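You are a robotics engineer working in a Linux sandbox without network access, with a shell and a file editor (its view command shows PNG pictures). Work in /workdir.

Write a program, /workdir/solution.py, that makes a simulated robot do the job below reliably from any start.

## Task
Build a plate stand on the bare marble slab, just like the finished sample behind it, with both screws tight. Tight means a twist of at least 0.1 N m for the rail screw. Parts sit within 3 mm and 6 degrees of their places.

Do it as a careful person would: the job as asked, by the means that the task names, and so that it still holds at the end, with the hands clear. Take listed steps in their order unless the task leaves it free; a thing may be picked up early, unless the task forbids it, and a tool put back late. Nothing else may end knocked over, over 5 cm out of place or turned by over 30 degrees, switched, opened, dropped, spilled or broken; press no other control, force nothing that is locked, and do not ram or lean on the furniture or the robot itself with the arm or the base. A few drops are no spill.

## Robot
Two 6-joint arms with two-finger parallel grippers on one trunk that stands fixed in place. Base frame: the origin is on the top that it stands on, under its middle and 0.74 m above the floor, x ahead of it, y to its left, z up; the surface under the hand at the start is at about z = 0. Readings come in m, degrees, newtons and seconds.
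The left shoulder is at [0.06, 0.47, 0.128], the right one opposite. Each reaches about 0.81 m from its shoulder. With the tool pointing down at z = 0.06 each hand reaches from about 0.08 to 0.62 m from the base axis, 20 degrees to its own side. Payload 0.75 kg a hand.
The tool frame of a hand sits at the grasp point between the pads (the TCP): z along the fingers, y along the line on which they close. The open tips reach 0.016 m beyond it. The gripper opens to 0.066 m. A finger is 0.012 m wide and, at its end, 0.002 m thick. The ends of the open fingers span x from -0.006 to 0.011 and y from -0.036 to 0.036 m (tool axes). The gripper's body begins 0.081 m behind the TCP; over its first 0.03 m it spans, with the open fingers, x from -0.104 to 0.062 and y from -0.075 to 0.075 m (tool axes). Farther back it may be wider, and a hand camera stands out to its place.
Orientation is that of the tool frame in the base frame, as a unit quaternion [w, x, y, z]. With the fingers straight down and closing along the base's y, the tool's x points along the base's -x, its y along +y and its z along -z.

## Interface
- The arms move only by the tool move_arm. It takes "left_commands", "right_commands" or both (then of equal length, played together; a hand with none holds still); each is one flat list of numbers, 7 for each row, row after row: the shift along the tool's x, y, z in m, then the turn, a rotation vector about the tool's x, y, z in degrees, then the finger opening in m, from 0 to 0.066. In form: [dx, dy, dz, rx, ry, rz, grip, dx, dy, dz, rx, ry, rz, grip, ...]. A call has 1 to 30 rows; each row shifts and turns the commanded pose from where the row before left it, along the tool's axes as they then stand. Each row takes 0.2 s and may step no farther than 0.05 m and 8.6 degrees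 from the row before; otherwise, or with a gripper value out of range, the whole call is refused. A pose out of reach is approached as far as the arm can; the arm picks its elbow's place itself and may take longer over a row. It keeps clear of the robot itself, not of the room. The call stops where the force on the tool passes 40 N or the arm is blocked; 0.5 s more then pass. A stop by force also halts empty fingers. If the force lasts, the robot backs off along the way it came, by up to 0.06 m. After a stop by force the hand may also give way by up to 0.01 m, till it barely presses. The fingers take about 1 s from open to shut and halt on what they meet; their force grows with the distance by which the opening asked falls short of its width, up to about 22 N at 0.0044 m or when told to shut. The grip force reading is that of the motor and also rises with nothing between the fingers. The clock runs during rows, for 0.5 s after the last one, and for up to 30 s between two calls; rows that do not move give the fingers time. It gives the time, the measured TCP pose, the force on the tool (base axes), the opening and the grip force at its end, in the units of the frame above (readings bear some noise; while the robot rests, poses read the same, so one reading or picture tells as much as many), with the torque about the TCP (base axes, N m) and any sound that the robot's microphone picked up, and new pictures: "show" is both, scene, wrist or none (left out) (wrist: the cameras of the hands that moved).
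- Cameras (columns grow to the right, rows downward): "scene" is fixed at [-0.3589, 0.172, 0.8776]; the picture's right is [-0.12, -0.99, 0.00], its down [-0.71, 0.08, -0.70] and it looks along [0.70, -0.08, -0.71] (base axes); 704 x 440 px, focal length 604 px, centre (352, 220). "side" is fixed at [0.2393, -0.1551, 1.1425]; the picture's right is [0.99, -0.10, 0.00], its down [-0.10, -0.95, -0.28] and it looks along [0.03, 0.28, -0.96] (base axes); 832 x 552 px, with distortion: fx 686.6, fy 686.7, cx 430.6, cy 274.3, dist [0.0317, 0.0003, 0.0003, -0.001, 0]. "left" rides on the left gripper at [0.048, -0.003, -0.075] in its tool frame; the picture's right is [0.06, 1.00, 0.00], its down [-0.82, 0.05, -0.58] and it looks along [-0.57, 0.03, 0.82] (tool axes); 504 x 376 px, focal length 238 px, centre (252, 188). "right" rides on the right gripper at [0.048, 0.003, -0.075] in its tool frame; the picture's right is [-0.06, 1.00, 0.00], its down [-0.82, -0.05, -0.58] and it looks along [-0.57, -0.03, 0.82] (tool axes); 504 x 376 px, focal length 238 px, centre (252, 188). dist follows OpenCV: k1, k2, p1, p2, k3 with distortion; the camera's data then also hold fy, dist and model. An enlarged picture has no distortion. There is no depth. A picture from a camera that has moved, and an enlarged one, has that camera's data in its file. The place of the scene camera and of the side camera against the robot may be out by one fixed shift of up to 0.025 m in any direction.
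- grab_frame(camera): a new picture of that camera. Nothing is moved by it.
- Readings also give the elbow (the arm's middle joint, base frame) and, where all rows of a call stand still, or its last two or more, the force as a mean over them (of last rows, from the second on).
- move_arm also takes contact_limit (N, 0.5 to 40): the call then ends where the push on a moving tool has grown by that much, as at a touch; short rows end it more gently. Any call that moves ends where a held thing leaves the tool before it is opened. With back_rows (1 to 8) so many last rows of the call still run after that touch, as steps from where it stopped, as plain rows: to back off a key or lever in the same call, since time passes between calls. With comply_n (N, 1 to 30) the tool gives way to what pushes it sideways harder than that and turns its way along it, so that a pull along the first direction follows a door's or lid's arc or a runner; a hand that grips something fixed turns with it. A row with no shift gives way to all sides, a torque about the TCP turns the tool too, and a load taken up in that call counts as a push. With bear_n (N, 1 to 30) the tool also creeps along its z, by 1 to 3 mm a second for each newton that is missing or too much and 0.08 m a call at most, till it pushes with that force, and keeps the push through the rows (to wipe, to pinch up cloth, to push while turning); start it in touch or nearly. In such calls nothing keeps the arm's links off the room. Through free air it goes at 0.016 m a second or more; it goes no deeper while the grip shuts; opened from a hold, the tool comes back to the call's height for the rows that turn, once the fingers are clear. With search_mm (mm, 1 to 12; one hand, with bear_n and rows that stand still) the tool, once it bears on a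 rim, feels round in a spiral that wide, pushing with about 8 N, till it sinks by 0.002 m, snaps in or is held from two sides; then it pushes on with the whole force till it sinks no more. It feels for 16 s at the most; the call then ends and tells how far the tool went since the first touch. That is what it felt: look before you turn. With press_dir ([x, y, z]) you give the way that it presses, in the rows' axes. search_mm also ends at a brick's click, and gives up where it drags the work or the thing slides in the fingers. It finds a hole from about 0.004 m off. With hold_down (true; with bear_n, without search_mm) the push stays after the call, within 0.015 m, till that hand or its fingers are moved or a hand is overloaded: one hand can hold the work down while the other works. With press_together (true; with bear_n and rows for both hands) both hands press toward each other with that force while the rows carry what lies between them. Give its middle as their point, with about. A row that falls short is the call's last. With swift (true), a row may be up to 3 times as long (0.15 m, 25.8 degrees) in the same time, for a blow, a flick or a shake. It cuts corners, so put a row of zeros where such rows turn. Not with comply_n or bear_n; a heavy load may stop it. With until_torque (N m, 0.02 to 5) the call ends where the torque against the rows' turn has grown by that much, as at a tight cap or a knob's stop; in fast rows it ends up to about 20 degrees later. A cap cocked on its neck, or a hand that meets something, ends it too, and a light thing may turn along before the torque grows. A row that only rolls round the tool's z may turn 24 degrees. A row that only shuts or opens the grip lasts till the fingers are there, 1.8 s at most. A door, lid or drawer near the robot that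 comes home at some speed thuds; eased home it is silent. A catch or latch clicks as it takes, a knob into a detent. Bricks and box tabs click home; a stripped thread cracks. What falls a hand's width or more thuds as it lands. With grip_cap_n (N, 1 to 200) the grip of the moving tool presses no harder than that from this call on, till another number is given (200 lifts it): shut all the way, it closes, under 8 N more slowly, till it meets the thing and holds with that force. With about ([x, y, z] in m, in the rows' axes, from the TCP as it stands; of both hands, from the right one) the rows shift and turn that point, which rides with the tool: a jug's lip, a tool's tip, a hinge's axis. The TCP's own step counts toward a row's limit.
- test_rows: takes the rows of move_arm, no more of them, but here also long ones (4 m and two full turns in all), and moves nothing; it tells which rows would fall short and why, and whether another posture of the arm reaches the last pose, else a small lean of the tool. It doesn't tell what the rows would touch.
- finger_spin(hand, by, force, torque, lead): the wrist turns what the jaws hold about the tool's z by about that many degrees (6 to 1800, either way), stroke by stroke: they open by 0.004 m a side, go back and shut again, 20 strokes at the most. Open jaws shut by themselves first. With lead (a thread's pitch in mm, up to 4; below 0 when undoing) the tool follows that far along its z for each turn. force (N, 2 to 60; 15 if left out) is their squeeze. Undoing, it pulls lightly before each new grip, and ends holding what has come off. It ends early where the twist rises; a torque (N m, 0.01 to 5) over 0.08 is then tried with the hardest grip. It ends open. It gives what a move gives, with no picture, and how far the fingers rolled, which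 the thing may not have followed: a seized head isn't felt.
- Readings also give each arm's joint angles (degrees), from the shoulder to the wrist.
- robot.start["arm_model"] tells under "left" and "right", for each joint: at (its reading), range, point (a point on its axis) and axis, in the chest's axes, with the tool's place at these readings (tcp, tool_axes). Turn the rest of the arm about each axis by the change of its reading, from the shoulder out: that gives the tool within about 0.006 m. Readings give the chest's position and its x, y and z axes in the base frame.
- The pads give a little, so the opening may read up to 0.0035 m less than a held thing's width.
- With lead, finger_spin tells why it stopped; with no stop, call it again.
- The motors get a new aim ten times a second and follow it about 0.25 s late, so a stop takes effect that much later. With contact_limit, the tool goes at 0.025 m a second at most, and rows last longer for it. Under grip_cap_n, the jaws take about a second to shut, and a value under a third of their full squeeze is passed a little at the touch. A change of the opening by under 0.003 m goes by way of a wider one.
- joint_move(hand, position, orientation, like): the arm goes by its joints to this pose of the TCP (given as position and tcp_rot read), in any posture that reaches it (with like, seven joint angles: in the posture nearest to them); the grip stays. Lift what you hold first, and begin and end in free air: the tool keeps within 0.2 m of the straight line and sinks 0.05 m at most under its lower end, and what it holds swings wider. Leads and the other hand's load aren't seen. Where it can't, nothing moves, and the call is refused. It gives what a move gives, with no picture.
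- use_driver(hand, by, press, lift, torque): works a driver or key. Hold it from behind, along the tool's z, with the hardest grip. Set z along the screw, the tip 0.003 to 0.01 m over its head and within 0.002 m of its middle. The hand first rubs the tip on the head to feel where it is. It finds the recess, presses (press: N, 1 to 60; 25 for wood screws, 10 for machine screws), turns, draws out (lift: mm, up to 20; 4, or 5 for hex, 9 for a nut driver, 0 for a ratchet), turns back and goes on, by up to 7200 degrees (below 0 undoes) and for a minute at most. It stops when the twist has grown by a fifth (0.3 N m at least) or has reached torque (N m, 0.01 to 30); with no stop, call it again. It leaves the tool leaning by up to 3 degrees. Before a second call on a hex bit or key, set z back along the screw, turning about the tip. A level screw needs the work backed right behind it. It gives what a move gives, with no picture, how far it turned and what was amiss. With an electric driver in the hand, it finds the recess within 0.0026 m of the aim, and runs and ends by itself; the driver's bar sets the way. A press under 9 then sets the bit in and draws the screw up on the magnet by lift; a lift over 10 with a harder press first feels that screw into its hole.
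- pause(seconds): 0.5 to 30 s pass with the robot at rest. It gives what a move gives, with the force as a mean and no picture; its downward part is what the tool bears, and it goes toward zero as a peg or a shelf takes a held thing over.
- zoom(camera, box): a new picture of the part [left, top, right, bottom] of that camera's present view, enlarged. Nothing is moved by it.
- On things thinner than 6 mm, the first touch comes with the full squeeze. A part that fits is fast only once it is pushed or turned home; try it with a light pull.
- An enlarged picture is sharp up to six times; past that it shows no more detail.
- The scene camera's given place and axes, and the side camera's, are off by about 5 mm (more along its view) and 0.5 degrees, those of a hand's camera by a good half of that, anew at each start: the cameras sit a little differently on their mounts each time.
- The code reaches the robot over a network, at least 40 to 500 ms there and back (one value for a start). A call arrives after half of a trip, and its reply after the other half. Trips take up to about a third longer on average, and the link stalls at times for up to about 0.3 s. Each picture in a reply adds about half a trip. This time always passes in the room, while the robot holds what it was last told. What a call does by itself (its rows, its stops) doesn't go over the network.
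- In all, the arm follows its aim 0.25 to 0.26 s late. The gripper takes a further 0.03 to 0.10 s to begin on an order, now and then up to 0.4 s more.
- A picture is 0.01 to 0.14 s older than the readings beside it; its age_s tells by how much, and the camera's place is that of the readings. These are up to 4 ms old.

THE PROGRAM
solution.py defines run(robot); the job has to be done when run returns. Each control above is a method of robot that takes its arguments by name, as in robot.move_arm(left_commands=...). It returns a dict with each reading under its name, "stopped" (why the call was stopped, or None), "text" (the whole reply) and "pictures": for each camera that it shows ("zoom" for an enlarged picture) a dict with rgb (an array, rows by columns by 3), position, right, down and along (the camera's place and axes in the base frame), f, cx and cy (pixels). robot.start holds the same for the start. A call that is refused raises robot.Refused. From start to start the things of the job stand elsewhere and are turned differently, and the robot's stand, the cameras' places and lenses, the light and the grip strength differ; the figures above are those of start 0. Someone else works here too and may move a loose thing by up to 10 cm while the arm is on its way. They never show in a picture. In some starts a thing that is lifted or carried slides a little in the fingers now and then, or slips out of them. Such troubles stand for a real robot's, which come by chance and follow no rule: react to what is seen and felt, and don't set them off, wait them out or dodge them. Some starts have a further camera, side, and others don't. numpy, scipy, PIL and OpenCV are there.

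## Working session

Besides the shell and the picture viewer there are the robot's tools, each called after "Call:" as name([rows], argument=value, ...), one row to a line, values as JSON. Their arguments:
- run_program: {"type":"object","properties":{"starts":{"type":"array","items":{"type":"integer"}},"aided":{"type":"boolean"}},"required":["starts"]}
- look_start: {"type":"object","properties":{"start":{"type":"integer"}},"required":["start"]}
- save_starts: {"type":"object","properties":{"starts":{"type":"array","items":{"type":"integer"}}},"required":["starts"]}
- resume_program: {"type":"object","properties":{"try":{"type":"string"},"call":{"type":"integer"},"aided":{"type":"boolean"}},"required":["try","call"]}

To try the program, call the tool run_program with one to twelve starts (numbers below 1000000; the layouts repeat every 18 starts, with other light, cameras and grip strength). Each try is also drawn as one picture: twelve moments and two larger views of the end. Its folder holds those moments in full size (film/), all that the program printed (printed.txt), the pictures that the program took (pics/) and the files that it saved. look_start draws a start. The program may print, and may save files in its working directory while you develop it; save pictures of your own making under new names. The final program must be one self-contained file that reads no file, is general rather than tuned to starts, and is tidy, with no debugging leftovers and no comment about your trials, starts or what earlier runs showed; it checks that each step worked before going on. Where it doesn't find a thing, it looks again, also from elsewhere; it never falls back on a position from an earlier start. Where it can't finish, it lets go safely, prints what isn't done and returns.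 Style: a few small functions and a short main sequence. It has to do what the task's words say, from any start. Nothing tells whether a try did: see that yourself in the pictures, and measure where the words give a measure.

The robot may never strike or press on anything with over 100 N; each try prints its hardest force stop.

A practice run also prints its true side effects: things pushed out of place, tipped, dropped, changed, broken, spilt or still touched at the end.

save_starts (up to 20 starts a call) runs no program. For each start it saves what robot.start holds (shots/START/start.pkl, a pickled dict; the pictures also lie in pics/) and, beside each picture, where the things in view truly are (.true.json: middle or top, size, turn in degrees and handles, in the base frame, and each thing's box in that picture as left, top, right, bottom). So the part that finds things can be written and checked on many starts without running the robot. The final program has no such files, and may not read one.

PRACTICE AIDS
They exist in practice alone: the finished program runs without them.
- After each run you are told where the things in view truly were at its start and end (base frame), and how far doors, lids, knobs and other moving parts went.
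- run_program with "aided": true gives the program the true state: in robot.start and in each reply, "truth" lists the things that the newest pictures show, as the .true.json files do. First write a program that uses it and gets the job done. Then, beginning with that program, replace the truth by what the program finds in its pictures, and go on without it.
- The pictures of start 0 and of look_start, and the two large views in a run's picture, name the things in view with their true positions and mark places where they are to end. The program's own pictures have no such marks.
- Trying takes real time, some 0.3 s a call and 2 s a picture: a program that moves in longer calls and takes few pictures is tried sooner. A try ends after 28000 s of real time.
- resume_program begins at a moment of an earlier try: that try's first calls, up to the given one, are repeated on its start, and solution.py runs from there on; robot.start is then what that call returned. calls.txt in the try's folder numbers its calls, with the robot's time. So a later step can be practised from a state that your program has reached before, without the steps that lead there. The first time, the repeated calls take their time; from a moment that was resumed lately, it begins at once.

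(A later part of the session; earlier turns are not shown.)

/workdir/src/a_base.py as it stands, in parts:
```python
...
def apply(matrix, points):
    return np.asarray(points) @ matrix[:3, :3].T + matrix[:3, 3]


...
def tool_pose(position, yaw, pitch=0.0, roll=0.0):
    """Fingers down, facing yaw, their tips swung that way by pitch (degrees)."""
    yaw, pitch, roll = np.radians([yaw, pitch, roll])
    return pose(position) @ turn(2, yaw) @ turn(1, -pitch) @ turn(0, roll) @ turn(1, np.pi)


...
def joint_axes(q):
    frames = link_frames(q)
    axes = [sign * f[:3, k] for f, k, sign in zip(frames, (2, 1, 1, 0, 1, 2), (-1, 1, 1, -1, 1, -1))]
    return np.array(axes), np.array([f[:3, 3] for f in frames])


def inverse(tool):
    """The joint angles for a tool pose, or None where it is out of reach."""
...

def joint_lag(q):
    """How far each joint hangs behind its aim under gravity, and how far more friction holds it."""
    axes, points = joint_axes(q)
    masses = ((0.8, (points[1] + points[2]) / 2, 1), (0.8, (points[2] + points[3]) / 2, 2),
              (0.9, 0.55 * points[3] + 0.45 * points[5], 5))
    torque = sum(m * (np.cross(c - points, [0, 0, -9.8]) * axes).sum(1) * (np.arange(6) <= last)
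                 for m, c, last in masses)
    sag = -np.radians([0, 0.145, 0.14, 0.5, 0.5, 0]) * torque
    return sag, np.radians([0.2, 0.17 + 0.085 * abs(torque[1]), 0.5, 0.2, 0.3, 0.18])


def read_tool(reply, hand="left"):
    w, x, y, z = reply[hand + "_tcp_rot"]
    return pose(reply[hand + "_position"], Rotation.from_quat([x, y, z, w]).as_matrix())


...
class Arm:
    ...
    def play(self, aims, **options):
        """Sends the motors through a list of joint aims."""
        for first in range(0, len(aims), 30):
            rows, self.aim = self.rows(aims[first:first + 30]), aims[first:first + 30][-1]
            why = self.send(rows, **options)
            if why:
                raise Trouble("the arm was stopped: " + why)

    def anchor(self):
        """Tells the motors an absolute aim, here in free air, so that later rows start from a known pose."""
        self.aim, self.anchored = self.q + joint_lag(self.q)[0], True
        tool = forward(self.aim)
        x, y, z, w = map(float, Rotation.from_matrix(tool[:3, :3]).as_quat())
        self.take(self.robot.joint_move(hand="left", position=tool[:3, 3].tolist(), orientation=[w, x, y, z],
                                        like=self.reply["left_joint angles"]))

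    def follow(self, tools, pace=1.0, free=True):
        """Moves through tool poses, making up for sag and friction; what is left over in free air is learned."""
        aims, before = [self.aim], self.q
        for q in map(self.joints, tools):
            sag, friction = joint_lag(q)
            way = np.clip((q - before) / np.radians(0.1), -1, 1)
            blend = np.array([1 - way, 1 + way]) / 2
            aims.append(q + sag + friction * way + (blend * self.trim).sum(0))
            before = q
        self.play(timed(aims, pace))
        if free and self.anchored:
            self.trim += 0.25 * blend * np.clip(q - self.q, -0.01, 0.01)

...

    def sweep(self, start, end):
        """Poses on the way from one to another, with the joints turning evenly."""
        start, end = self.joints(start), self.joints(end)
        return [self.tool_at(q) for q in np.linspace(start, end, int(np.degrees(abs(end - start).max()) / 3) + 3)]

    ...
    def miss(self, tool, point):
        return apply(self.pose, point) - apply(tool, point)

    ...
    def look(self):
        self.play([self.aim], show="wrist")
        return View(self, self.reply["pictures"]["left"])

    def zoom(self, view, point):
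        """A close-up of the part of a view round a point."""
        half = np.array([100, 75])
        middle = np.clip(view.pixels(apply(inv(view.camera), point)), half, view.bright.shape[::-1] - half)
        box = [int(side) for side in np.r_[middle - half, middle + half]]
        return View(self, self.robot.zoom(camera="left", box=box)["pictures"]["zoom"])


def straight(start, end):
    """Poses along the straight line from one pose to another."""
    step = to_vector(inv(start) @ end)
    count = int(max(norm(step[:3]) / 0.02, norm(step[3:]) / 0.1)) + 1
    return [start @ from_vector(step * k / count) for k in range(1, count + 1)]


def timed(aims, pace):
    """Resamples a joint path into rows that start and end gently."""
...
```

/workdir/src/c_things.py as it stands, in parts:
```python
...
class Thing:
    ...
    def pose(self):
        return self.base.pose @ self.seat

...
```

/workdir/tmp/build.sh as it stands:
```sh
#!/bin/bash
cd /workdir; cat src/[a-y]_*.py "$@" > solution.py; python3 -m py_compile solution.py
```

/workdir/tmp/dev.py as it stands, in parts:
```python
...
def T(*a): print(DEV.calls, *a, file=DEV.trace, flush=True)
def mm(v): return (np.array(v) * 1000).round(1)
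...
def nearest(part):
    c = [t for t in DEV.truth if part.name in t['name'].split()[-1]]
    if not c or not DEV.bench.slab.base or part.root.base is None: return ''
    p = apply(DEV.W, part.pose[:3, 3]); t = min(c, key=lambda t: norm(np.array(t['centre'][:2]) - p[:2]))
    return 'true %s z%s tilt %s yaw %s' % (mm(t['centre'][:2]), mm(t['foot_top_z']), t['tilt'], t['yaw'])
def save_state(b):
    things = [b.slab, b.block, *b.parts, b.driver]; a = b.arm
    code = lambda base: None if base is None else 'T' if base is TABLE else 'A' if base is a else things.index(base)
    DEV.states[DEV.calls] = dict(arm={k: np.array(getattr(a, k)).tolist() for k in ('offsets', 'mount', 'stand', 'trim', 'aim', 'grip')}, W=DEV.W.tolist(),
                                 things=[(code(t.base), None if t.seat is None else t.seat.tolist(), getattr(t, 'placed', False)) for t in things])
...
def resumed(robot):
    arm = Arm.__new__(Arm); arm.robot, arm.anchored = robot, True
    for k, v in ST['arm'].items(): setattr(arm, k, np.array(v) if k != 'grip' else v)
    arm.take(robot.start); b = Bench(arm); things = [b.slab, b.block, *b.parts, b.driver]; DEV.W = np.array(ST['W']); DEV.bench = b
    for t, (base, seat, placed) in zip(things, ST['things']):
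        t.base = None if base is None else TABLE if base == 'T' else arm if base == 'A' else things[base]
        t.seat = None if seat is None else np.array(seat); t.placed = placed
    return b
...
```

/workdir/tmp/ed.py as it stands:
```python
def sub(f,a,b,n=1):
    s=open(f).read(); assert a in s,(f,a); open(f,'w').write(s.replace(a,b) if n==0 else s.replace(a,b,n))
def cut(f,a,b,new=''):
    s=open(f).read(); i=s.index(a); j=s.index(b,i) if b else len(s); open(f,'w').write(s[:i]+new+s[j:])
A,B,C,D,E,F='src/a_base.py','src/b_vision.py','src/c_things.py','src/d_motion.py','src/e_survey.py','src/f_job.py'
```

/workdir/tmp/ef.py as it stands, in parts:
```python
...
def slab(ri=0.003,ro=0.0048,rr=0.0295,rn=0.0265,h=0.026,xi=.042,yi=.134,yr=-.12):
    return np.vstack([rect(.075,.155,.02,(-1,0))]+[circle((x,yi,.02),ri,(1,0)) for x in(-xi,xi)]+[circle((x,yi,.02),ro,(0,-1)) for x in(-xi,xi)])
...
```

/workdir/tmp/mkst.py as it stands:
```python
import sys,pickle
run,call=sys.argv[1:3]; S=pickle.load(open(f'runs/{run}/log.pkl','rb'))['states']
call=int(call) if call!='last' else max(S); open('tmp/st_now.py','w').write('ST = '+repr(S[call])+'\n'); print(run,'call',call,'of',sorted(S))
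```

View /workdir/tmp/a.png

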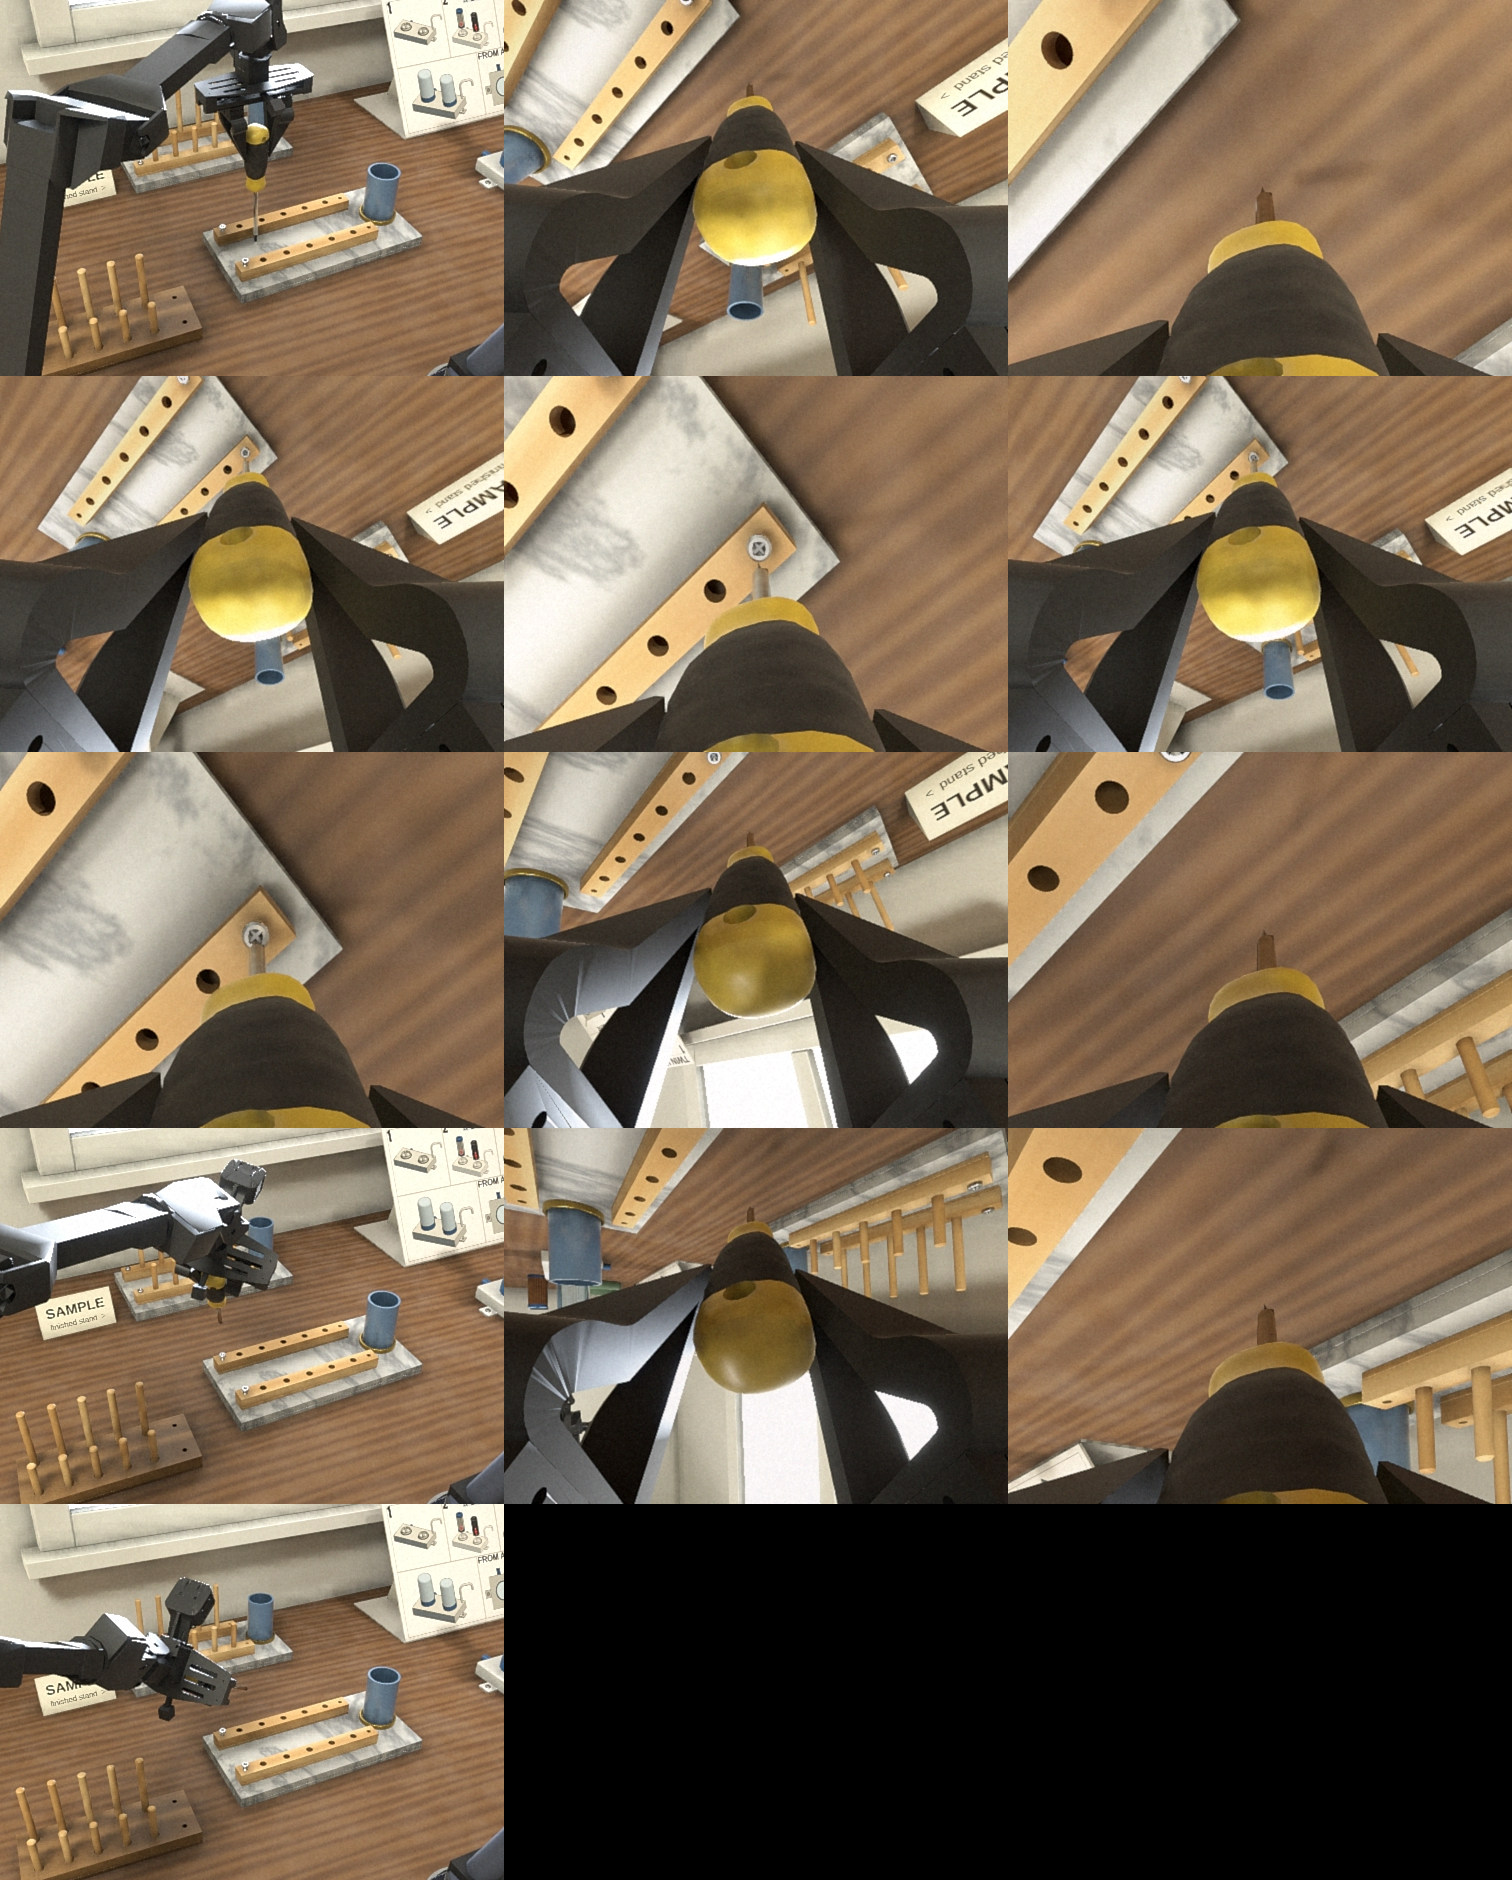

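```bash
cd /workdir; cat runs/029_start7/calls.txt | tail -22 | cut -c1-150; python3 tmp/mkst.py 029_start7 last
cat > tmp/p1.py <<'EOF'
exec(open('tmp/ed.py').read())
cut(A,'    def follow(','    def sweep(','''    def follow(self, tools, pace=1.0, free=True, push=0.0, **options):
        """Moves through tool poses, making up for sag and friction; what is left over in free air is learned."""
        aims, before = [self.aim], self.q
        for q in map(self.joints, tools):
            sag, friction = joint_lag(q, push)
            way = np.clip((q - before) / np.radians(0.1), -1, 1)
            blend = np.array([1 - way, 1 + way]) / 2
            aims.append(q + sag + friction * way + (blend * self.trim).sum(0))
            before = q
        self.play(timed(aims, pace), **options)
        if free and self.anchored:
            self.trim += 0.25 * blend * np.clip(q - self.q, -0.01, 0.01)

    def move(self, tool, pace=1.0, free=True, push=0.0):
        self.follow(straight(self.pose, tool), pace, free, push)

''')
cut(A,'def joint_lag(','def read_tool(','''def joint_lag(q, push=0.0):
    """How far each joint hangs behind its aim under gravity and a downward push, and how far more friction holds it."""
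    axes, points = joint_axes(q)
    loads = ((7.84, (points[1] + points[2]) / 2, 1), (7.84, (points[2] + points[3]) / 2, 2),
             (8.82, 0.55 * points[3] + 0.45 * points[5], 5), (-push, points[5], 5))
    torque = sum((np.cross(at - points, [0, 0, -weight]) * axes).sum(1) * (np.arange(6) <= last)
                 for weight, at, last in loads)
    sag = -np.radians([0, 0.145, 0.14, 0.5, 0.5, 0]) * torque
    return sag, np.radians([0.2, 0.17 + 0.085 * abs(torque[1]), 0.5, 0.2, 0.3, 0.18])


''')
EOF
python3 tmp/p1.py
cat > tmp/e10.py <<'EOF'
def experiment(robot):
    b = resumed(robot); arm, driver = b.arm, b.driver; S = b.slab.pose
    tip = np.array([-0.0032, -0.0049, 0.170]); screw = b.screws[0]
    def over(h, yaw): return tool_pose(apply(screw.support.pose @ screw.home, (0, 0, 0.032 + h)), yaw) @ pose(-tip)
    def tell(what):
        v = arm.look(); r = arm.reply
        T(what, 'tip', mm(arm.miss(over(0, 0), tip)), 'q5 %.0f' % np.degrees(arm.q[5]), 'F', r['left_ft_force'], 'M', r['left_wrist_torque'], 'op', mm(arm.opening), nearest(screw)); return v
    y0 = -45 - np.degrees(inverse(over(0, -45))[5]); T('y0', y0)
    a0, a1 = y0 + 150, y0 - 150
    h = 0.0
    for k in range(3):
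        arm.follow([over(0.008, a) for a in np.linspace(y0 + np.degrees(arm.q[5]), a0, 30)]); tell('back')
        arm.move(over(0.003, a0), 0.3); v = tell('near'); arm.zoom(v, apply(arm.pose, tip))
        arm.move(over(-0.003, a0), 0.2, free=False); v = tell('down')
        arm.move(over(-0.003, a0), 0.2, free=False, push=6); v = tell('pressed'); arm.zoom(v, apply(arm.pose, tip))
        for s, e in zip(np.linspace(a0, a1, 4), np.linspace(a0, a1, 4)[1:]):
            try: arm.follow([over(-0.003, a) for a in np.linspace(s, e, 15)[1:]], 1, False, 6, until_torque=0.2)
            except Trouble as x: T(x)
            v = tell('turned')
        arm.zoom(v, apply(arm.pose, tip))
        arm.move(over(0.008, y0 + np.degrees(arm.q[5])), 0.4, free=False); tell('lifted')
        if not arm.anchored: arm.anchor()
    save_state(b)
EOF
tmp/build.sh tmp/dev.py tmp/st_now.py tmp/e10.py
```

```text
258 369.3 s move_arm
259 370.2 s move_arm
260 370.5 s zoom
261 370.9 s grab_frame
262 372.4 s move_arm
263 374.9 s move_arm
264 375.8 s move_arm
265 376.1 s zoom
266 377.9 s move_arm
267 378.7 s move_arm
268 379.1 s zoom
269 380.6 s move_arm
270 381.5 s move_arm
271 381.8 s zoom
272 404.1 s use_driver
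273 404.3 s grab_frame
274 404.6 s zoom
275 404.9 s grab_frame
276 427.9 s use_driver
277 428.1 s grab_frame
278 428.4 s zoom
279 428.6 s grab_frame
029_start7 call 10 of [10]
```

Call:
resume_program(try="029_start7", call=271, aided=true)

```text
start 7: the program ran to its end; ended at 486 s after 59 calls; force stops 0; side effects: dr driver is still touched; picture: runs/030_start7/film.png
truly, at the start (base frame, m): beech rail middle [0.524, 0.302, 0.01], turned 107.0 degrees; short peg middle [0.266, 0.426, 0.039], turned 88.0 degrees; short peg middle [0.265, 0.39, 0.039], turned 88.0 degrees; short peg middle [0.263, 0.354, 0.039], turned 88.0 degrees; short peg middle [0.262, 0.318, 0.039], turned 88.0 degrees; short peg middle [0.26, 0.282, 0.039], turned 88.0 degrees; beech rail middle [0.404, 0.311, 0.01], turned -83.0 degrees; long peg middle [0.314, 0.424, 0.059], turned 88.0 degrees; long peg middle [0.313, 0.388, 0.059], turned 88.0 degrees; long peg middle [0.311, 0.353, 0.059], turned 88.0 degrees; long peg middle [0.31, 0.317, 0.059], turned 88.0 degrees; long peg middle [0.308, 0.281, 0.059], turned 88.0 degrees; cutlery beaker middle [0.545, 0.123, 0.043], turned 69.0 degrees; rail screw middle [0.259, 0.243, 0.022], turned 88.0 degrees; rail screw middle [0.307, 0.241, 0.022], turned 88.0 degrees; bare marble slab middle [0.35, 0.0, 0.016], turned -90.0 degrees
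truly, at the end (base frame, m): beech rail middle [0.393, 0.03, 0.028], turned 90.0 degrees; short peg middle [0.266, 0.428, 0.039], turned 87.0 degrees; short peg middle [0.264, 0.392, 0.039], turned 87.0 degrees; short peg middle [0.262, 0.356, 0.039], turned 87.0 degrees; short peg middle [0.261, 0.32, 0.039], turned 87.0 degrees; short peg middle [0.259, 0.284, 0.039], turned 87.0 degrees; beech rail middle [0.308, 0.03, 0.028], turned -90.0 degrees; long peg middle [0.314, 0.425, 0.059], turned 87.0 degrees; long peg middle [0.312, 0.389, 0.059], turned 87.0 degrees; long peg middle [0.31, 0.353, 0.059], turned 87.0 degrees; long peg middle [0.309, 0.317, 0.059], turned 87.0 degrees; long peg middle [0.307, 0.281, 0.059], turned 87.0 degrees; cutlery beaker middle [0.35, -0.122, 0.061], turned 39.0 degrees; rail screw middle [0.308, 0.134, 0.032], turned 45.0 degrees; rail screw middle [0.392, 0.134, 0.03], turned -171.0 degrees; cross screwdriver middle [0.392, 0.128, 0.158], turned 167.0 degrees
 | 59 calls 157 s
```

```bash
cd /workdir; grep -v "zoom 2" runs/030_start7/trace.txt | cut -c1-260; ls runs/030_start7/pics | grep zoom.png | tr '\n' ' '
```

```text
0 y0 -44.66436726956163
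2 back tip [ 1.2 -0.7  8.3] q5 153 F [-5.4, 6.3, -4.6] M [-0.09, -0.19, -0.03] op 33.2 true [392. 134.] z[16. 48.] tilt 0 yaw -90.0
4 near tip [-0.5  0.8  3.3] q5 154 F [9.7, -10.1, 3.9] M [0.13, 0.19, -0.02] op 33.2 true [392. 134.] z[16. 48.] tilt 0 yaw -90.0
7 down tip [ 0.1 -0.7 -0.7] q5 153 F [5.0, -5.8, 0.7] M [-0.03, -0.11, 0.0] op 33.2 true [392. 134.] z[16. 48.] tilt 0 yaw -90.0
9 pressed tip [ 0.4 -0.8 -0.9] q5 153 F [-4.3, 4.9, -0.1] M [-0.04, 0.05, 0.01] op 33.2 true [392. 134.] z[16. 48.] tilt 0 yaw -90.0
12 turned tip [-2.  -1.2 -1.8] q5 53 F [-5.9, 4.7, -3.4] M [-0.23, -0.01, 0.02] op 33.2 true [392. 134.] z[16. 48.] tilt 0 yaw -151.0
14 turned tip [-2.4 -0.2 -2. ] q5 -48 F [0.0, -1.3, 5.5] M [0.34, 0.32, 0.01] op 33.2 true [392. 134.] z[15. 47.] tilt 0 yaw 109.0
16 turned tip [-0.9  1.4 -2.5] q5 -147 F [3.0, -3.1, 2.1] M [0.0, 0.0, 0.01] op 33.2 true [392. 134.] z[15. 47.] tilt 0 yaw 10.0
19 lifted tip [1.  0.6 8.3] q5 -144 F [-8.2, 8.8, -5.3] M [-0.19, -0.07, -0.04] op 33.2 true [392. 134.] z[15. 47.] tilt 0 yaw 9.0
22 back tip [ 0.1 -0.8  8.7] q5 154 F [-8.0, 7.9, -5.9] M [-0.15, -0.18, 0.01] op 33.2 true [392. 134.] z[15. 47.] tilt 0 yaw 9.0
24 near tip [0.1 0.6 4.4] q5 153 F [8.1, -7.5, 2.4] M [0.1, 0.16, -0.01] op 33.2 true [392. 134.] z[15. 47.] tilt 0 yaw 9.0
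27 down tip [-0.1  0.4 -1. ] q5 153 F [8.5, -8.4, 4.1] M [0.23, 0.04, 0.02] op 33.2 true [392. 134.] z[15. 47.] tilt 0 yaw 9.0
29 pressed tip [ 1.  -1.3 -1.6] q5 153 F [-0.7, -0.5, 9.1] M [0.16, -0.08, -0.05] op 33.2 true [392. 134.] z[15. 47.] tilt 0 yaw 9.0
32 turned tip [-2.2 -1.9 -2.8] q5 53 F [0.7, -0.2, 2.5] M [0.06, 0.03, 0.05] op 33.2 true [392. 134.] z[15. 47.] tilt 0 yaw -61.0
34 turned tip [-2.8 -0.1 -2.8] q5 -48 F [-7.4, 6.4, -0.8] M [0.19, 0.24, 0.05] op 33.2 true [392. 134.] z[15. 47.] tilt 0 yaw -161.0
36 turned tip [-0.5  1.9 -3.3] q5 -147 F [3.3, -2.0, 0.8] M [-0.08, -0.14, 0.03] op 33.2 true [392. 134.] z[14. 46.] tilt 0 yaw 99.0
39 lifted tip [-0.8 -1.3  7.9] q5 -144 F [-8.0, 8.4, -5.3] M [-0.15, -0.14, 0.0] op 33.2 true [392. 134.] z[14. 46.] tilt 0 yaw 99.0
42 back tip [ 0.  -0.2  8.5] q5 153 F [-7.0, 7.2, -5.3] M [-0.12, -0.21, -0.01] op 33.2 true [392. 134.] z[14. 46.] tilt 0 yaw 99.0
44 near tip [-0.3  0.   3.7] q5 154 F [9.8, -9.2, 4.0] M [0.17, 0.07, 0.0] op 33.2 true [392. 134.] z[14. 46.] tilt 0 yaw 99.0
47 down tip [ 0.8 -0.4 -0.4] q5 153 F [3.8, -5.4, 0.2] M [-0.15, -0.01, -0.04] op 33.2 true [392. 134.] z[14. 46.] tilt 0 yaw 99.0
49 pressed tip [ 1.2  0.4 -2.2] q5 153 F [-7.0, 6.3, -2.2] M [0.03, -0.17, -0.02] op 33.2 true [392. 134.] z[14. 46.] tilt 0 yaw 99.0
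52 turned tip [-0.9 -2.3 -3.2] q5 53 F [0.5, -1.2, -0.4] M [-0.09, -0.07, 0.01] op 33.2 true [392. 134.] z[14. 46.] tilt 0 yaw 28.0
54 turned tip [-3.2 -0.5 -3.5] q5 -48 F [-9.2, 8.9, -2.4] M [0.11, 0.07, -0.01] op 33.2 true [392. 134.] z[14. 46.] tilt 0 yaw -71.0
56 turned tip [-0.4  2.  -4.1] q5 -147 F [5.5, -4.3, 5.5] M [0.38, 0.14, 0.03] op 33.2 true [392. 134.] z[14. 46.] tilt 0 yaw -171.0
59 lifted tip [-0.1 -1.3  8.5] q5 -144 F [-7.6, 7.5, -6.0] M [-0.11, -0.18, -0.01] op 33.2 true [392. 134.] z[14. 46.] tilt 0 yaw -171.0
315_zoom.png 321_zoom.png 326_zoom.png 333_zoom.png 342_zoom.png 347_zoom.png 355_zoom.png 364_zoom.png 369_zoom.png 376_zoom.png 
```

```bash
cd /workdir; python3 tmp/mkst.py 030_start7 last; tail -1 runs/030_start7/calls.txt
cat > tmp/e11.py <<'EOF'
def experiment(robot):
    b = resumed(robot); arm, driver = b.arm, b.driver; S = b.slab.pose
    tip = np.array([-0.0032, -0.0049, 0.170]); screw = b.screws[0]
    def over(h, yaw): return tool_pose(apply(screw.support.pose @ screw.home, (0, 0, 0.032 + h)), yaw) @ pose(-tip)
    def tell(what, look=True):
        r = arm.reply; v = arm.look() if look else None
        T(what, 'tip', mm(arm.miss(over(0, 0), tip)), 'q5 %.0f' % np.degrees(arm.q[5]), 'F', r['left_ft_force'], 'M', r['left_wrist_torque'], 'op', mm(arm.opening), nearest(screw) if look else ''); return v
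    y0 = -45 - np.degrees(inverse(over(0, -45))[5]); T('y0', y0)
    a0, a1 = y0 + 155, y0 - 155
    h = -0.004
    for k in range(8):
        arm.follow([over(h + 0.008, a) for a in np.linspace(y0 + np.degrees(arm.q[5]), a0, 30)])
        arm.move(over(h, a0), 0.2, free=False); tell('down', False)
        try: arm.follow([over(h, a) for a in np.linspace(a0, a1, 45)], 1, False, 8, until_torque=0.15)
        except Trouble as x: T(x)
        v = tell('turned'); h = arm.miss(over(0, 0), tip)[2]
        if not arm.anchored: break
        arm.move(over(h + 0.008, y0 + np.degrees(arm.q[5])), 0.4, free=False)
    arm.zoom(v, apply(arm.pose, tip)); save_state(b)
    arm.move(over(h + 0.008, y0 + np.degrees(arm.q[5])), 0.4, free=False); arm.anchor()
    for lim in (0.15, 0.25, 0.4):
        arm.follow([over(h + 0.008, a) for a in np.linspace(y0 + np.degrees(arm.q[5]), a0, 30)])
        arm.move(over(h, a0), 0.2, free=False); tell('down', False)
        for j in range(24):
            try: arm.follow([over(h, a0 - 5 * j - 5)], 1, False, 8, until_torque=lim)
            except Trouble as x: T(x)
            tell('step', j % 4 == 3 or not arm.anchored)
            if not arm.anchored or abs(arm.reply['left_wrist_torque'][2]) > lim: break
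        arm.move(over(h + 0.008, y0 + np.degrees(arm.q[5])), 0.4, free=False); arm.anchor(); tell('lifted')
EOF
tmp/build.sh tmp/dev.py tmp/st_now.py tmp/e11.py
```

```text
030_start7 call 59 of [59]
330 485.7 s move_arm
```

Call:
resume_program(try="030_start7", call=330, aided=true)

```text
start 7: the program ran to its end; ended at 645 s after 113 calls; force stops 0; side effects: dr driver is still touched; picture: runs/031_start7/film.png
truly, at the start (base frame, m): beech rail middle [0.524, 0.302, 0.01], turned 107.0 degrees; short peg middle [0.266, 0.426, 0.039], turned 88.0 degrees; short peg middle [0.265, 0.39, 0.039], turned 88.0 degrees; short peg middle [0.263, 0.354, 0.039], turned 88.0 degrees; short peg middle [0.262, 0.318, 0.039], turned 88.0 degrees; short peg middle [0.26, 0.282, 0.039], turned 88.0 degrees; beech rail middle [0.404, 0.311, 0.01], turned -83.0 degrees; long peg middle [0.314, 0.424, 0.059], turned 88.0 degrees; long peg middle [0.313, 0.388, 0.059], turned 88.0 degrees; long peg middle [0.311, 0.353, 0.059], turned 88.0 degrees; long peg middle [0.31, 0.317, 0.059], turned 88.0 degrees; long peg middle [0.308, 0.281, 0.059], turned 88.0 degrees; cutlery beaker middle [0.545, 0.123, 0.043], turned 69.0 degrees; rail screw middle [0.259, 0.243, 0.022], turned 88.0 degrees; rail screw middle [0.307, 0.241, 0.022], turned 88.0 degrees; bare marble slab middle [0.35, 0.0, 0.016], turned -90.0 degrees
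truly, at the end (base frame, m): beech rail middle [0.393, 0.03, 0.028], turned 90.0 degrees; short peg middle [0.266, 0.428, 0.039], turned 87.0 degrees; short peg middle [0.264, 0.392, 0.039], turned 87.0 degrees; short peg middle [0.262, 0.356, 0.039], turned 87.0 degrees; short peg middle [0.261, 0.32, 0.039], turned 87.0 degrees; short peg middle [0.259, 0.284, 0.039], turned 87.0 degrees; beech rail middle [0.308, 0.03, 0.028], turned -90.0 degrees; long peg middle [0.314, 0.425, 0.059], turned 87.0 degrees; long peg middle [0.312, 0.389, 0.059], turned 87.0 degrees; long peg middle [0.31, 0.353, 0.059], turned 87.0 degrees; long peg middle [0.309, 0.317, 0.059], turned 87.0 degrees; long peg middle [0.307, 0.281, 0.059], turned 87.0 degrees; cutlery beaker middle [0.35, -0.122, 0.061], turned 39.0 degrees; rail screw middle [0.308, 0.134, 0.032], turned 45.0 degrees; rail screw middle [0.392, 0.134, 0.029], turned -167.0 degrees; cross screwdriver middle [0.394, 0.14, 0.152], turned -10.0 degrees
 | 113 calls 306 s
```

```bash
cd /workdir; grep -v "zoom 2" runs/031_start7/trace.txt | cut -c1-260
```

```text
0 y0 -44.66436726956163
3 down tip [ 1.  -0.2 -2.3] q5 158 F [10.0, -10.6, 3.3] M [0.11, 0.12, 0.01] op 33.2 
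4    ! move_arm stopped in row 17 (left hand): the torque grew by the amount asked; the commanded pose is now the measured one F [-2.5, 2.0, -3.1]
4 the arm was stopped: stopped in row 17 (left hand): the torque grew by the amount asked; the commanded pose is now the measured one
5 turned tip [-1.4 -1.8 -4.4] q5 57 F [-2.5, 2.0, -3.1] M [-0.1, -0.19, -0.03] op 33.2 true [392. 134.] z[14. 46.] tilt 0 yaw 119.0
10 down tip [ 1.6 -0.  -3.4] q5 158 F [10.4, -9.7, 4.9] M [0.15, -0.01, -0.02] op 33.2 
11 step tip [ 1.3  0.2 -4.1] q5 153 F [1.4, -0.5, 4.0] M [-0.32, -0.4, -0.01] op 33.2 
12 step tip [ 0.9  0.4 -4.3] q5 148 F [5.2, -4.7, 7.6] M [0.01, -0.33, 0.01] op 33.2 
13 step tip [ 1.3  0.3 -4.3] q5 144 F [8.1, -8.3, 7.9] M [0.0, -0.19, 0.02] op 33.2 
15 step tip [ 1.   0.4 -4.3] q5 138 F [3.0, -2.5, 2.9] M [-0.31, -0.59, -0.01] op 33.2 true [392. 134.] z[13. 45.] tilt 0 yaw 105.0
16 step tip [ 0.9  0.2 -4.2] q5 133 F [-6.2, 5.8, -0.2] M [-0.09, -0.33, 0.05] op 33.2 
17 step tip [ 0.9  0.1 -4.3] q5 128 F [7.2, -6.9, 6.3] M [-0.03, -0.22, 0.01] op 33.2 
18 step tip [ 0.7 -0.1 -4.3] q5 123 F [8.4, -7.5, 8.3] M [-0.03, -0.21, 0.02] op 33.2 
20 step tip [ 0.7 -0.3 -4.4] q5 118 F [7.4, -7.2, 9.1] M [0.17, 0.07, 0.02] op 33.2 true [392. 134.] z[13. 45.] tilt 0 yaw 89.0
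21 step tip [ 0.8 -0.5 -4.2] q5 114 F [-4.1, 4.3, -0.1] M [-0.28, -0.25, -0.02] op 33.2 
22 step tip [ 0.6 -0.7 -4.4] q5 108 F [8.2, -8.8, 7.6] M [-0.06, -0.2, 0.03] op 33.2 
23 step tip [ 0.8 -0.8 -4.2] q5 103 F [9.0, -8.8, 8.5] M [-0.04, -0.18, 0.04] op 33.2 
25 step tip [ 0.5 -1.  -4.2] q5 98 F [-5.0, 5.9, -1.7] M [-0.45, -0.38, -0.03] op 33.2 true [392. 134.] z[13. 45.] tilt 0 yaw 70.0
26 step tip [ 0.5 -1.1 -4.2] q5 93 F [8.2, -8.4, 9.0] M [-0.03, 0.14, 0.05] op 33.2 
27 step tip [ 0.4 -1.1 -4.3] q5 88 F [3.3, -2.5, 2.3] M [-0.38, -0.5, 0.04] op 33.2 
28 step tip [ 0.  -1.3 -4.2] q5 83 F [-1.2, -0.4, 5.1] M [-0.02, 0.18, 0.03] op 33.2 
30 step tip [ 0.1 -1.5 -4.2] q5 78 F [7.4, -8.8, 8.4] M [-0.2, -0.05, 0.0] op 33.2 true [392. 134.] z[13. 45.] tilt 0 yaw 50.0
31 step tip [-0.3 -1.8 -4.1] q5 73 F [-2.4, 1.0, 2.7] M [-0.09, 0.03, 0.03] op 33.2 
32 step tip [-0.2 -1.6 -4.3] q5 68 F [5.6, -6.7, 5.4] M [-0.33, -0.12, 0.01] op 33.2 
33 step tip [-0.7 -1.8 -4.4] q5 63 F [6.4, -6.6, 5.8] M [-0.37, -0.2, 0.0] op 33.2 
35 step tip [-0.8 -1.8 -4.3] q5 57 F [6.3, -5.7, 8.7] M [-0.13, 0.06, 0.02] op 33.2 true [392. 134.] z[13. 45.] tilt 0 yaw 30.0
36 step tip [-1.2 -1.9 -4.3] q5 53 F [3.9, -4.7, 7.6] M [-0.06, 0.15, 0.04] op 33.2 
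37 step tip [-1.  -1.8 -4.3] q5 47 F [-5.7, 4.9, 0.4] M [-0.2, -0.02, 0.04] op 33.2 
38 step tip [-1.1 -1.7 -4.4] q5 42 F [-5.5, 4.4, -1.1] M [-0.24, 0.02, -0.01] op 33.2 
40 step tip [-1.4 -1.8 -4.5] q5 37 F [-5.2, 4.7, 1.8] M [-0.09, 0.06, 0.0] op 33.2 true [392. 134.] z[13. 45.] tilt 0 yaw 11.0
43 lifted tip [-0.9  0.9  1.4] q5 40 F [1.5, -1.7, 0.2] M [0.06, 0.14, 0.0] op 33.2 true [392. 134.] z[13. 45.] tilt 0 yaw 11.0
45 down tip [ 1.   0.6 -3.5] q5 158 F [9.0, -10.1, 4.0] M [0.17, 0.06, -0.02] op 33.2 
46 step tip [ 1.  -0.1 -3.5] q5 153 F [6.4, -5.6, 13.1] M [0.35, -0.11, 0.05] op 33.2 
47 step tip [ 1.4 -0.6 -3.6] q5 148 F [-3.9, 4.6, 2.3] M [-0.32, -0.16, 0.0] op 33.2 
48 step tip [ 0.8 -1.  -3.6] q5 143 F [3.9, -3.2, 9.1] M [-0.04, -0.02, -0.01] op 33.2 
50 step tip [ 1.  -0.1 -4.5] q5 138 F [7.1, -6.6, 8.1] M [-0.19, -0.18, -0.03] op 33.2 true [392. 134.] z[13. 45.] tilt 0 yaw 15.0
51 step tip [ 0.8  0.1 -4.6] q5 133 F [6.4, -7.1, 7.1] M [0.02, -0.2, 0.03] op 33.2 
52 step tip [ 0.8  0.2 -4.5] q5 129 F [-4.3, 5.5, 0.6] M [-0.09, -0.31, 0.04] op 33.2 
53 step tip [ 0.6 -0.3 -4.5] q5 123 F [7.0, -6.7, 9.3] M [0.1, -0.01, 0.05] op 33.2 
55 step tip [ 0.5  0.1 -4.4] q5 118 F [2.3, -1.8, 1.0] M [-0.55, -0.49, 0.03] op 33.2 true [392. 134.] z[13. 45.] tilt 0 yaw -1.0
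56 step tip [ 0.9 -0.  -4.3] q5 113 F [-4.5, 4.9, -3.3] M [-0.35, -0.55, 0.03] op 33.2 
57 step tip [ 0.9 -0.1 -4.4] q5 108 F [0.2, 0.1, 5.8] M [0.01, 0.16, -0.02] op 33.2 
58 step tip [ 0.7 -0.3 -4.5] q5 103 F [9.7, -9.4, 8.2] M [-0.05, -0.21, 0.01] op 33.2 
60 step tip [ 0.7 -0.9 -4.3] q5 98 F [2.3, -2.6, 4.1] M [-0.01, -0.17, 0.04] op 33.2 true [392. 134.] z[13. 45.] tilt 0 yaw -20.0
61 step tip [ 0.3 -0.9 -4.5] q5 93 F [5.4, -6.3, 8.4] M [-0.11, 0.03, 0.02] op 33.2 
62 step tip [ 0.5 -1.2 -4.5] q5 88 F [-2.2, 1.1, 3.6] M [-0.14, 0.06, 0.03] op 33.2 
63 step tip [ 0.1 -1.2 -4.6] q5 83 F [9.4, -8.9, 7.9] M [-0.09, -0.21, 0.02] op 33.2 
65 step tip [ 0.3 -1.4 -4.6] q5 78 F [-1.7, 1.6, 4.2] M [-0.03, 0.14, -0.01] op 33.2 true [392. 134.] z[13. 45.] tilt 0 yaw -40.0
66 step tip [ 0.  -1.5 -4.7] q5 73 F [-0.3, -0.5, 3.4] M [-0.22, -0.06, 0.03] op 33.2 
67 step tip [-0.2 -1.5 -4.8] q5 67 F [-6.1, 5.8, -4.2] M [-0.48, -0.23, 0.01] op 33.2 
68 step tip [-0.1 -1.8 -4.8] q5 63 F [-3.1, 1.4, -3.0] M [-0.49, -0.25, 0.08] op 33.2 
70 step tip [-0.6 -1.8 -4.7] q5 58 F [2.0, -2.8, 1.1] M [-0.41, -0.19, 0.0] op 33.2 true [392. 134.] z[13. 45.] tilt 0 yaw -57.0
71 step tip [-0.8 -1.9 -4.7] q5 52 F [1.9, -4.2, 2.9] M [-0.41, -0.16, 0.01] op 33.2 
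72 step tip [-1.4 -1.9 -4.6] q5 47 F [-5.3, 3.0, -4.2] M [-0.51, -0.29, -0.01] op 33.2 
73 step tip [-2.  -1.8 -4.7] q5 43 F [1.2, -2.3, 1.9] M [-0.14, 0.14, -0.01] op 33.2 
75 step tip [-2.2 -1.9 -4.7] q5 37 F [-2.1, 0.7, 2.3] M [-0.1, 0.19, 0.04] op 33.2 true [392. 134.] z[13. 45.] tilt 0 yaw -77.0
78 lifted tip [-0.   1.4  2.2] q5 39 F [1.6, -0.3, -1.0] M [0.06, 0.07, -0.02] op 33.2 true [392. 134.] z[13. 45.] tilt 0 yaw -77.0
80 down tip [ 0.8  0.5 -3.7] q5 159 F [10.0, -9.3, 4.4] M [0.14, 0.19, -0.01] op 33.2 
81 step tip [ 0.9  0.  -3.8] q5 153 F [6.5, -6.0, 12.7] M [0.2, 0.14, 0.06] op 33.2 
82 step tip [ 0.9 -0.1 -3.7] q5 148 F [8.3, -8.0, 11.0] M [0.02, -0.25, -0.01] op 33.2 
83 step tip [ 0.9  0.4 -3.8] q5 143 F [0.8, -1.5, 5.7] M [-0.13, -0.13, 0.02] op 33.2 
85 step tip [ 0.8  0.7 -4.7] q5 138 F [2.8, -2.2, 3.8] M [-0.14, -0.11, -0.03] op 33.2 true [392. 134.] z[13. 45.] tilt 0 yaw -76.0
86 step tip [ 1.   0.6 -4.8] q5 133 F [7.7, -7.3, 8.1] M [-0.03, -0.21, 0.0] op 33.2 
87 step tip [ 0.8  0.5 -4.7] q5 128 F [0.7, -1.5, 0.2] M [-0.17, -0.37, 0.02] op 33.2 
88 step tip [ 0.8  0.2 -4.8] q5 123 F [9.2, -9.2, 7.9] M [-0.01, -0.19, 0.02] op 33.2 
90 step tip [ 0.8  0.2 -4.8] q5 118 F [9.0, -8.6, 7.9] M [0.0, -0.17, 0.01] op 33.2 true [392. 134.] z[13. 45.] tilt 0 yaw -94.0
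91 step tip [ 0.7  0.  -4.7] q5 113 F [9.3, -8.4, 7.7] M [-0.04, -0.22, -0.02] op 33.2 
92 step tip [ 0.6  0.1 -4.9] q5 108 F [9.4, -8.3, 8.1] M [-0.03, -0.14, -0.02] op 33.2 
93 step tip [ 0.5 -0.1 -4.8] q5 103 F [-2.1, 2.5, -3.3] M [-0.25, -0.45, -0.01] op 33.2 
95 step tip [ 0.4 -0.1 -4.9] q5 98 F [9.5, -9.3, 8.2] M [-0.03, -0.18, 0.05] op 33.2 true [392. 134.] z[13. 45.] tilt 0 yaw -110.0
96 step tip [ 0.3 -0.5 -4.8] q5 93 F [-5.3, 6.3, -6.0] M [-0.5, -0.36, -0.01] op 33.2 
97 step tip [ 0.5 -0.9 -4.8] q5 88 F [-1.2, 1.2, -2.2] M [-0.46, -0.27, 0.01] op 33.2 
98 step tip [ 0.4 -1.1 -4.8] q5 83 F [8.0, -7.4, 5.3] M [-0.44, -0.22, 0.0] op 33.2 
100 step tip [ 0.1 -1.1 -4.9] q5 78 F [9.1, -8.4, 4.4] M [-0.39, -0.27, -0.02] op 33.2 true [392. 134.] z[13. 45.] tilt 0 yaw -127.0
101 step tip [-0.2 -1.4 -4.8] q5 73 F [2.3, -2.7, 1.8] M [-0.22, 0.06, 0.02] op 33.2 
102 step tip [-0.3 -1.5 -4.7] q5 68 F [-1.2, 0.6, -1.4] M [-0.17, -0.25, 0.03] op 33.2 
103 step tip [-0.9 -1.4 -4.7] q5 63 F [3.9, -4.8, 1.7] M [-0.43, -0.16, 0.0] op 33.2 
105 step tip [-1.2 -1.7 -4.7] q5 58 F [-0.5, 1.3, -2.8] M [-0.43, -0.28, -0.01] op 33.2 true [392. 134.] z[13. 45.] tilt 0 yaw -147.0
106 step tip [-1.4 -1.6 -4.8] q5 53 F [-3.8, 1.7, -2.6] M [-0.46, -0.28, 0.0] op 33.2 
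107 step tip [-1.6 -1.8 -4.9] q5 47 F [2.9, -5.3, 3.8] M [-0.18, 0.13, 0.03] op 33.2 
108 step tip [-1.9 -1.3 -4.9] q5 43 F [-5.2, 5.1, -3.6] M [-0.37, -0.2, -0.03] op 33.2 
110 step tip [-2.1 -1.3 -4.7] q5 38 F [-0.7, -1.6, 1.4] M [0.14, 0.19, 0.03] op 33.2 true [392. 134.] z[13. 45.] tilt 0 yaw -167.0
113 lifted tip [-0.1  2.   2.8] q5 40 F [2.8, -0.7, 0.0] M [0.06, 0.08, 0.01] op 33.2 true [392. 134.] z[13. 45.] tilt 0 yaw -167.0
```

```bash
cd /workdir; python3 tmp/mkst.py 031_start7 last; tail -1 runs/031_start7/calls.txt
cat >> tmp/dev.py <<'EOF'
EOF
cat > tmp/e12.py <<'EOF'
def experiment(robot):
    b = resumed(robot); arm, driver = b.arm, b.driver; S = b.slab.pose; arm.anchor()
    tip = np.array([-0.0032, -0.0049, 0.170]); screw = b.screws[0]
    def over(h, yaw): return tool_pose(apply(screw.support.pose @ screw.home, (0, 0, 0.032 + h)), yaw) @ pose(-tip)
    def tell(what, look=True):
        r = arm.reply; v = arm.look() if look else None
        T(what, 'tip', mm(arm.miss(over(0, 0), tip)), 'q5 %.0f' % np.degrees(arm.q[5]), 'Fz', r['left_ft_force'][2], 'Mz', r['left_wrist_torque'][2], 'op', mm(arm.opening), nearest(screw)[17:] if look else ''); return v
    y0 = -45 - np.degrees(inverse(over(0, -45))[5]); T('y0', y0)
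    a0, a1 = y0 + 155, y0 - 155
    h = -0.005
    for k in range(3):
        arm.follow([over(h + 0.008, a) for a in np.linspace(y0 + np.degrees(arm.q[5]), a0, 30)])
        arm.move(over(h, a0), 0.2, free=False); tell('down', False)
        arm.follow([over(h, a) for a in np.linspace(a0, a1, 45)], 1, False, 8)
        v = tell('turned'); h = arm.miss(over(0, 0), tip)[2]
        arm.move(over(h + 0.008, y0 + np.degrees(arm.q[5])), 0.4, free=False)
    arm.follow([over(h + 0.008, a) for a in np.linspace(y0 + np.degrees(arm.q[5]), a0, 30)]); save_state(b)
    arm.move(over(h, a0), 0.2, free=False); tell('down', False); a = a0; tight = 0
    while a > a1 and tight < 16:
        a -= 4 if tight else 12
        try: arm.follow([over(h, a)], 1, False, 8)
        except Trouble as x: T(x)
        tight += tight > 0 or arm.reply['left_wrist_torque'][2] > 0.09 or arm.reply['left_wrist_torque'][2] < -0.09
        tell('step', tight > 0)
    arm.move(over(h + 0.008, y0 + np.degrees(arm.q[5])), 0.4, free=False); v = tell('lifted'); arm.zoom(v, apply(arm.pose, tip))
EOF
tmp/build.sh tmp/dev.py tmp/st_now.py tmp/e12.py
```

```text
031_start7 call 6 of [6]
443 644.4 s move_arm
```

Call:
resume_program(try="031_start7", call=443, aided=true)

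```text
start 7: the program ran to its end; ended at 793 s after 77 calls; force stops 0; side effects: dr driver is still touched; picture: runs/032_start7/film.png
truly, at the start (base frame, m): beech rail middle [0.524, 0.302, 0.01], turned 107.0 degrees; short peg middle [0.266, 0.426, 0.039], turned 88.0 degrees; short peg middle [0.265, 0.39, 0.039], turned 88.0 degrees; short peg middle [0.263, 0.354, 0.039], turned 88.0 degrees; short peg middle [0.262, 0.318, 0.039], turned 88.0 degrees; short peg middle [0.26, 0.282, 0.039], turned 88.0 degrees; beech rail middle [0.404, 0.311, 0.01], turned -83.0 degrees; long peg middle [0.314, 0.424, 0.059], turned 88.0 degrees; long peg middle [0.313, 0.388, 0.059], turned 88.0 degrees; long peg middle [0.311, 0.353, 0.059], turned 88.0 degrees; long peg middle [0.31, 0.317, 0.059], turned 88.0 degrees; long peg middle [0.308, 0.281, 0.059], turned 88.0 degrees; cutlery beaker middle [0.545, 0.123, 0.043], turned 69.0 degrees; rail screw middle [0.259, 0.243, 0.022], turned 88.0 degrees; rail screw middle [0.307, 0.241, 0.022], turned 88.0 degrees; bare marble slab middle [0.35, 0.0, 0.016], turned -90.0 degrees
truly, at the end (base frame, m): beech rail middle [0.393, 0.03, 0.028], turned 90.0 degrees; short peg middle [0.266, 0.428, 0.039], turned 87.0 degrees; short peg middle [0.264, 0.392, 0.039], turned 87.0 degrees; short peg middle [0.262, 0.356, 0.039], turned 87.0 degrees; short peg middle [0.261, 0.32, 0.039], turned 87.0 degrees; short peg middle [0.259, 0.284, 0.039], turned 87.0 degrees; beech rail middle [0.308, 0.03, 0.028], turned -90.0 degrees; long peg middle [0.314, 0.425, 0.059], turned 87.0 degrees; long peg middle [0.312, 0.389, 0.059], turned 87.0 degrees; long peg middle [0.31, 0.353, 0.059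], turned 87.0 degrees; long peg middle [0.309, 0.317, 0.059], turned 87.0 degrees; long peg middle [0.307, 0.281, 0.059], turned 87.0 degrees; cutlery beaker middle [0.35, -0.122, 0.061], turned 39.0 degrees; rail screw middle [0.308, 0.134, 0.032], turned 45.0 degrees; rail screw middle [0.392, 0.134, 0.026], turned -139.0 degrees; cross screwdriver middle [0.392, 0.129, 0.15], turned -177.0 degrees
 | 77 calls 236 s
```

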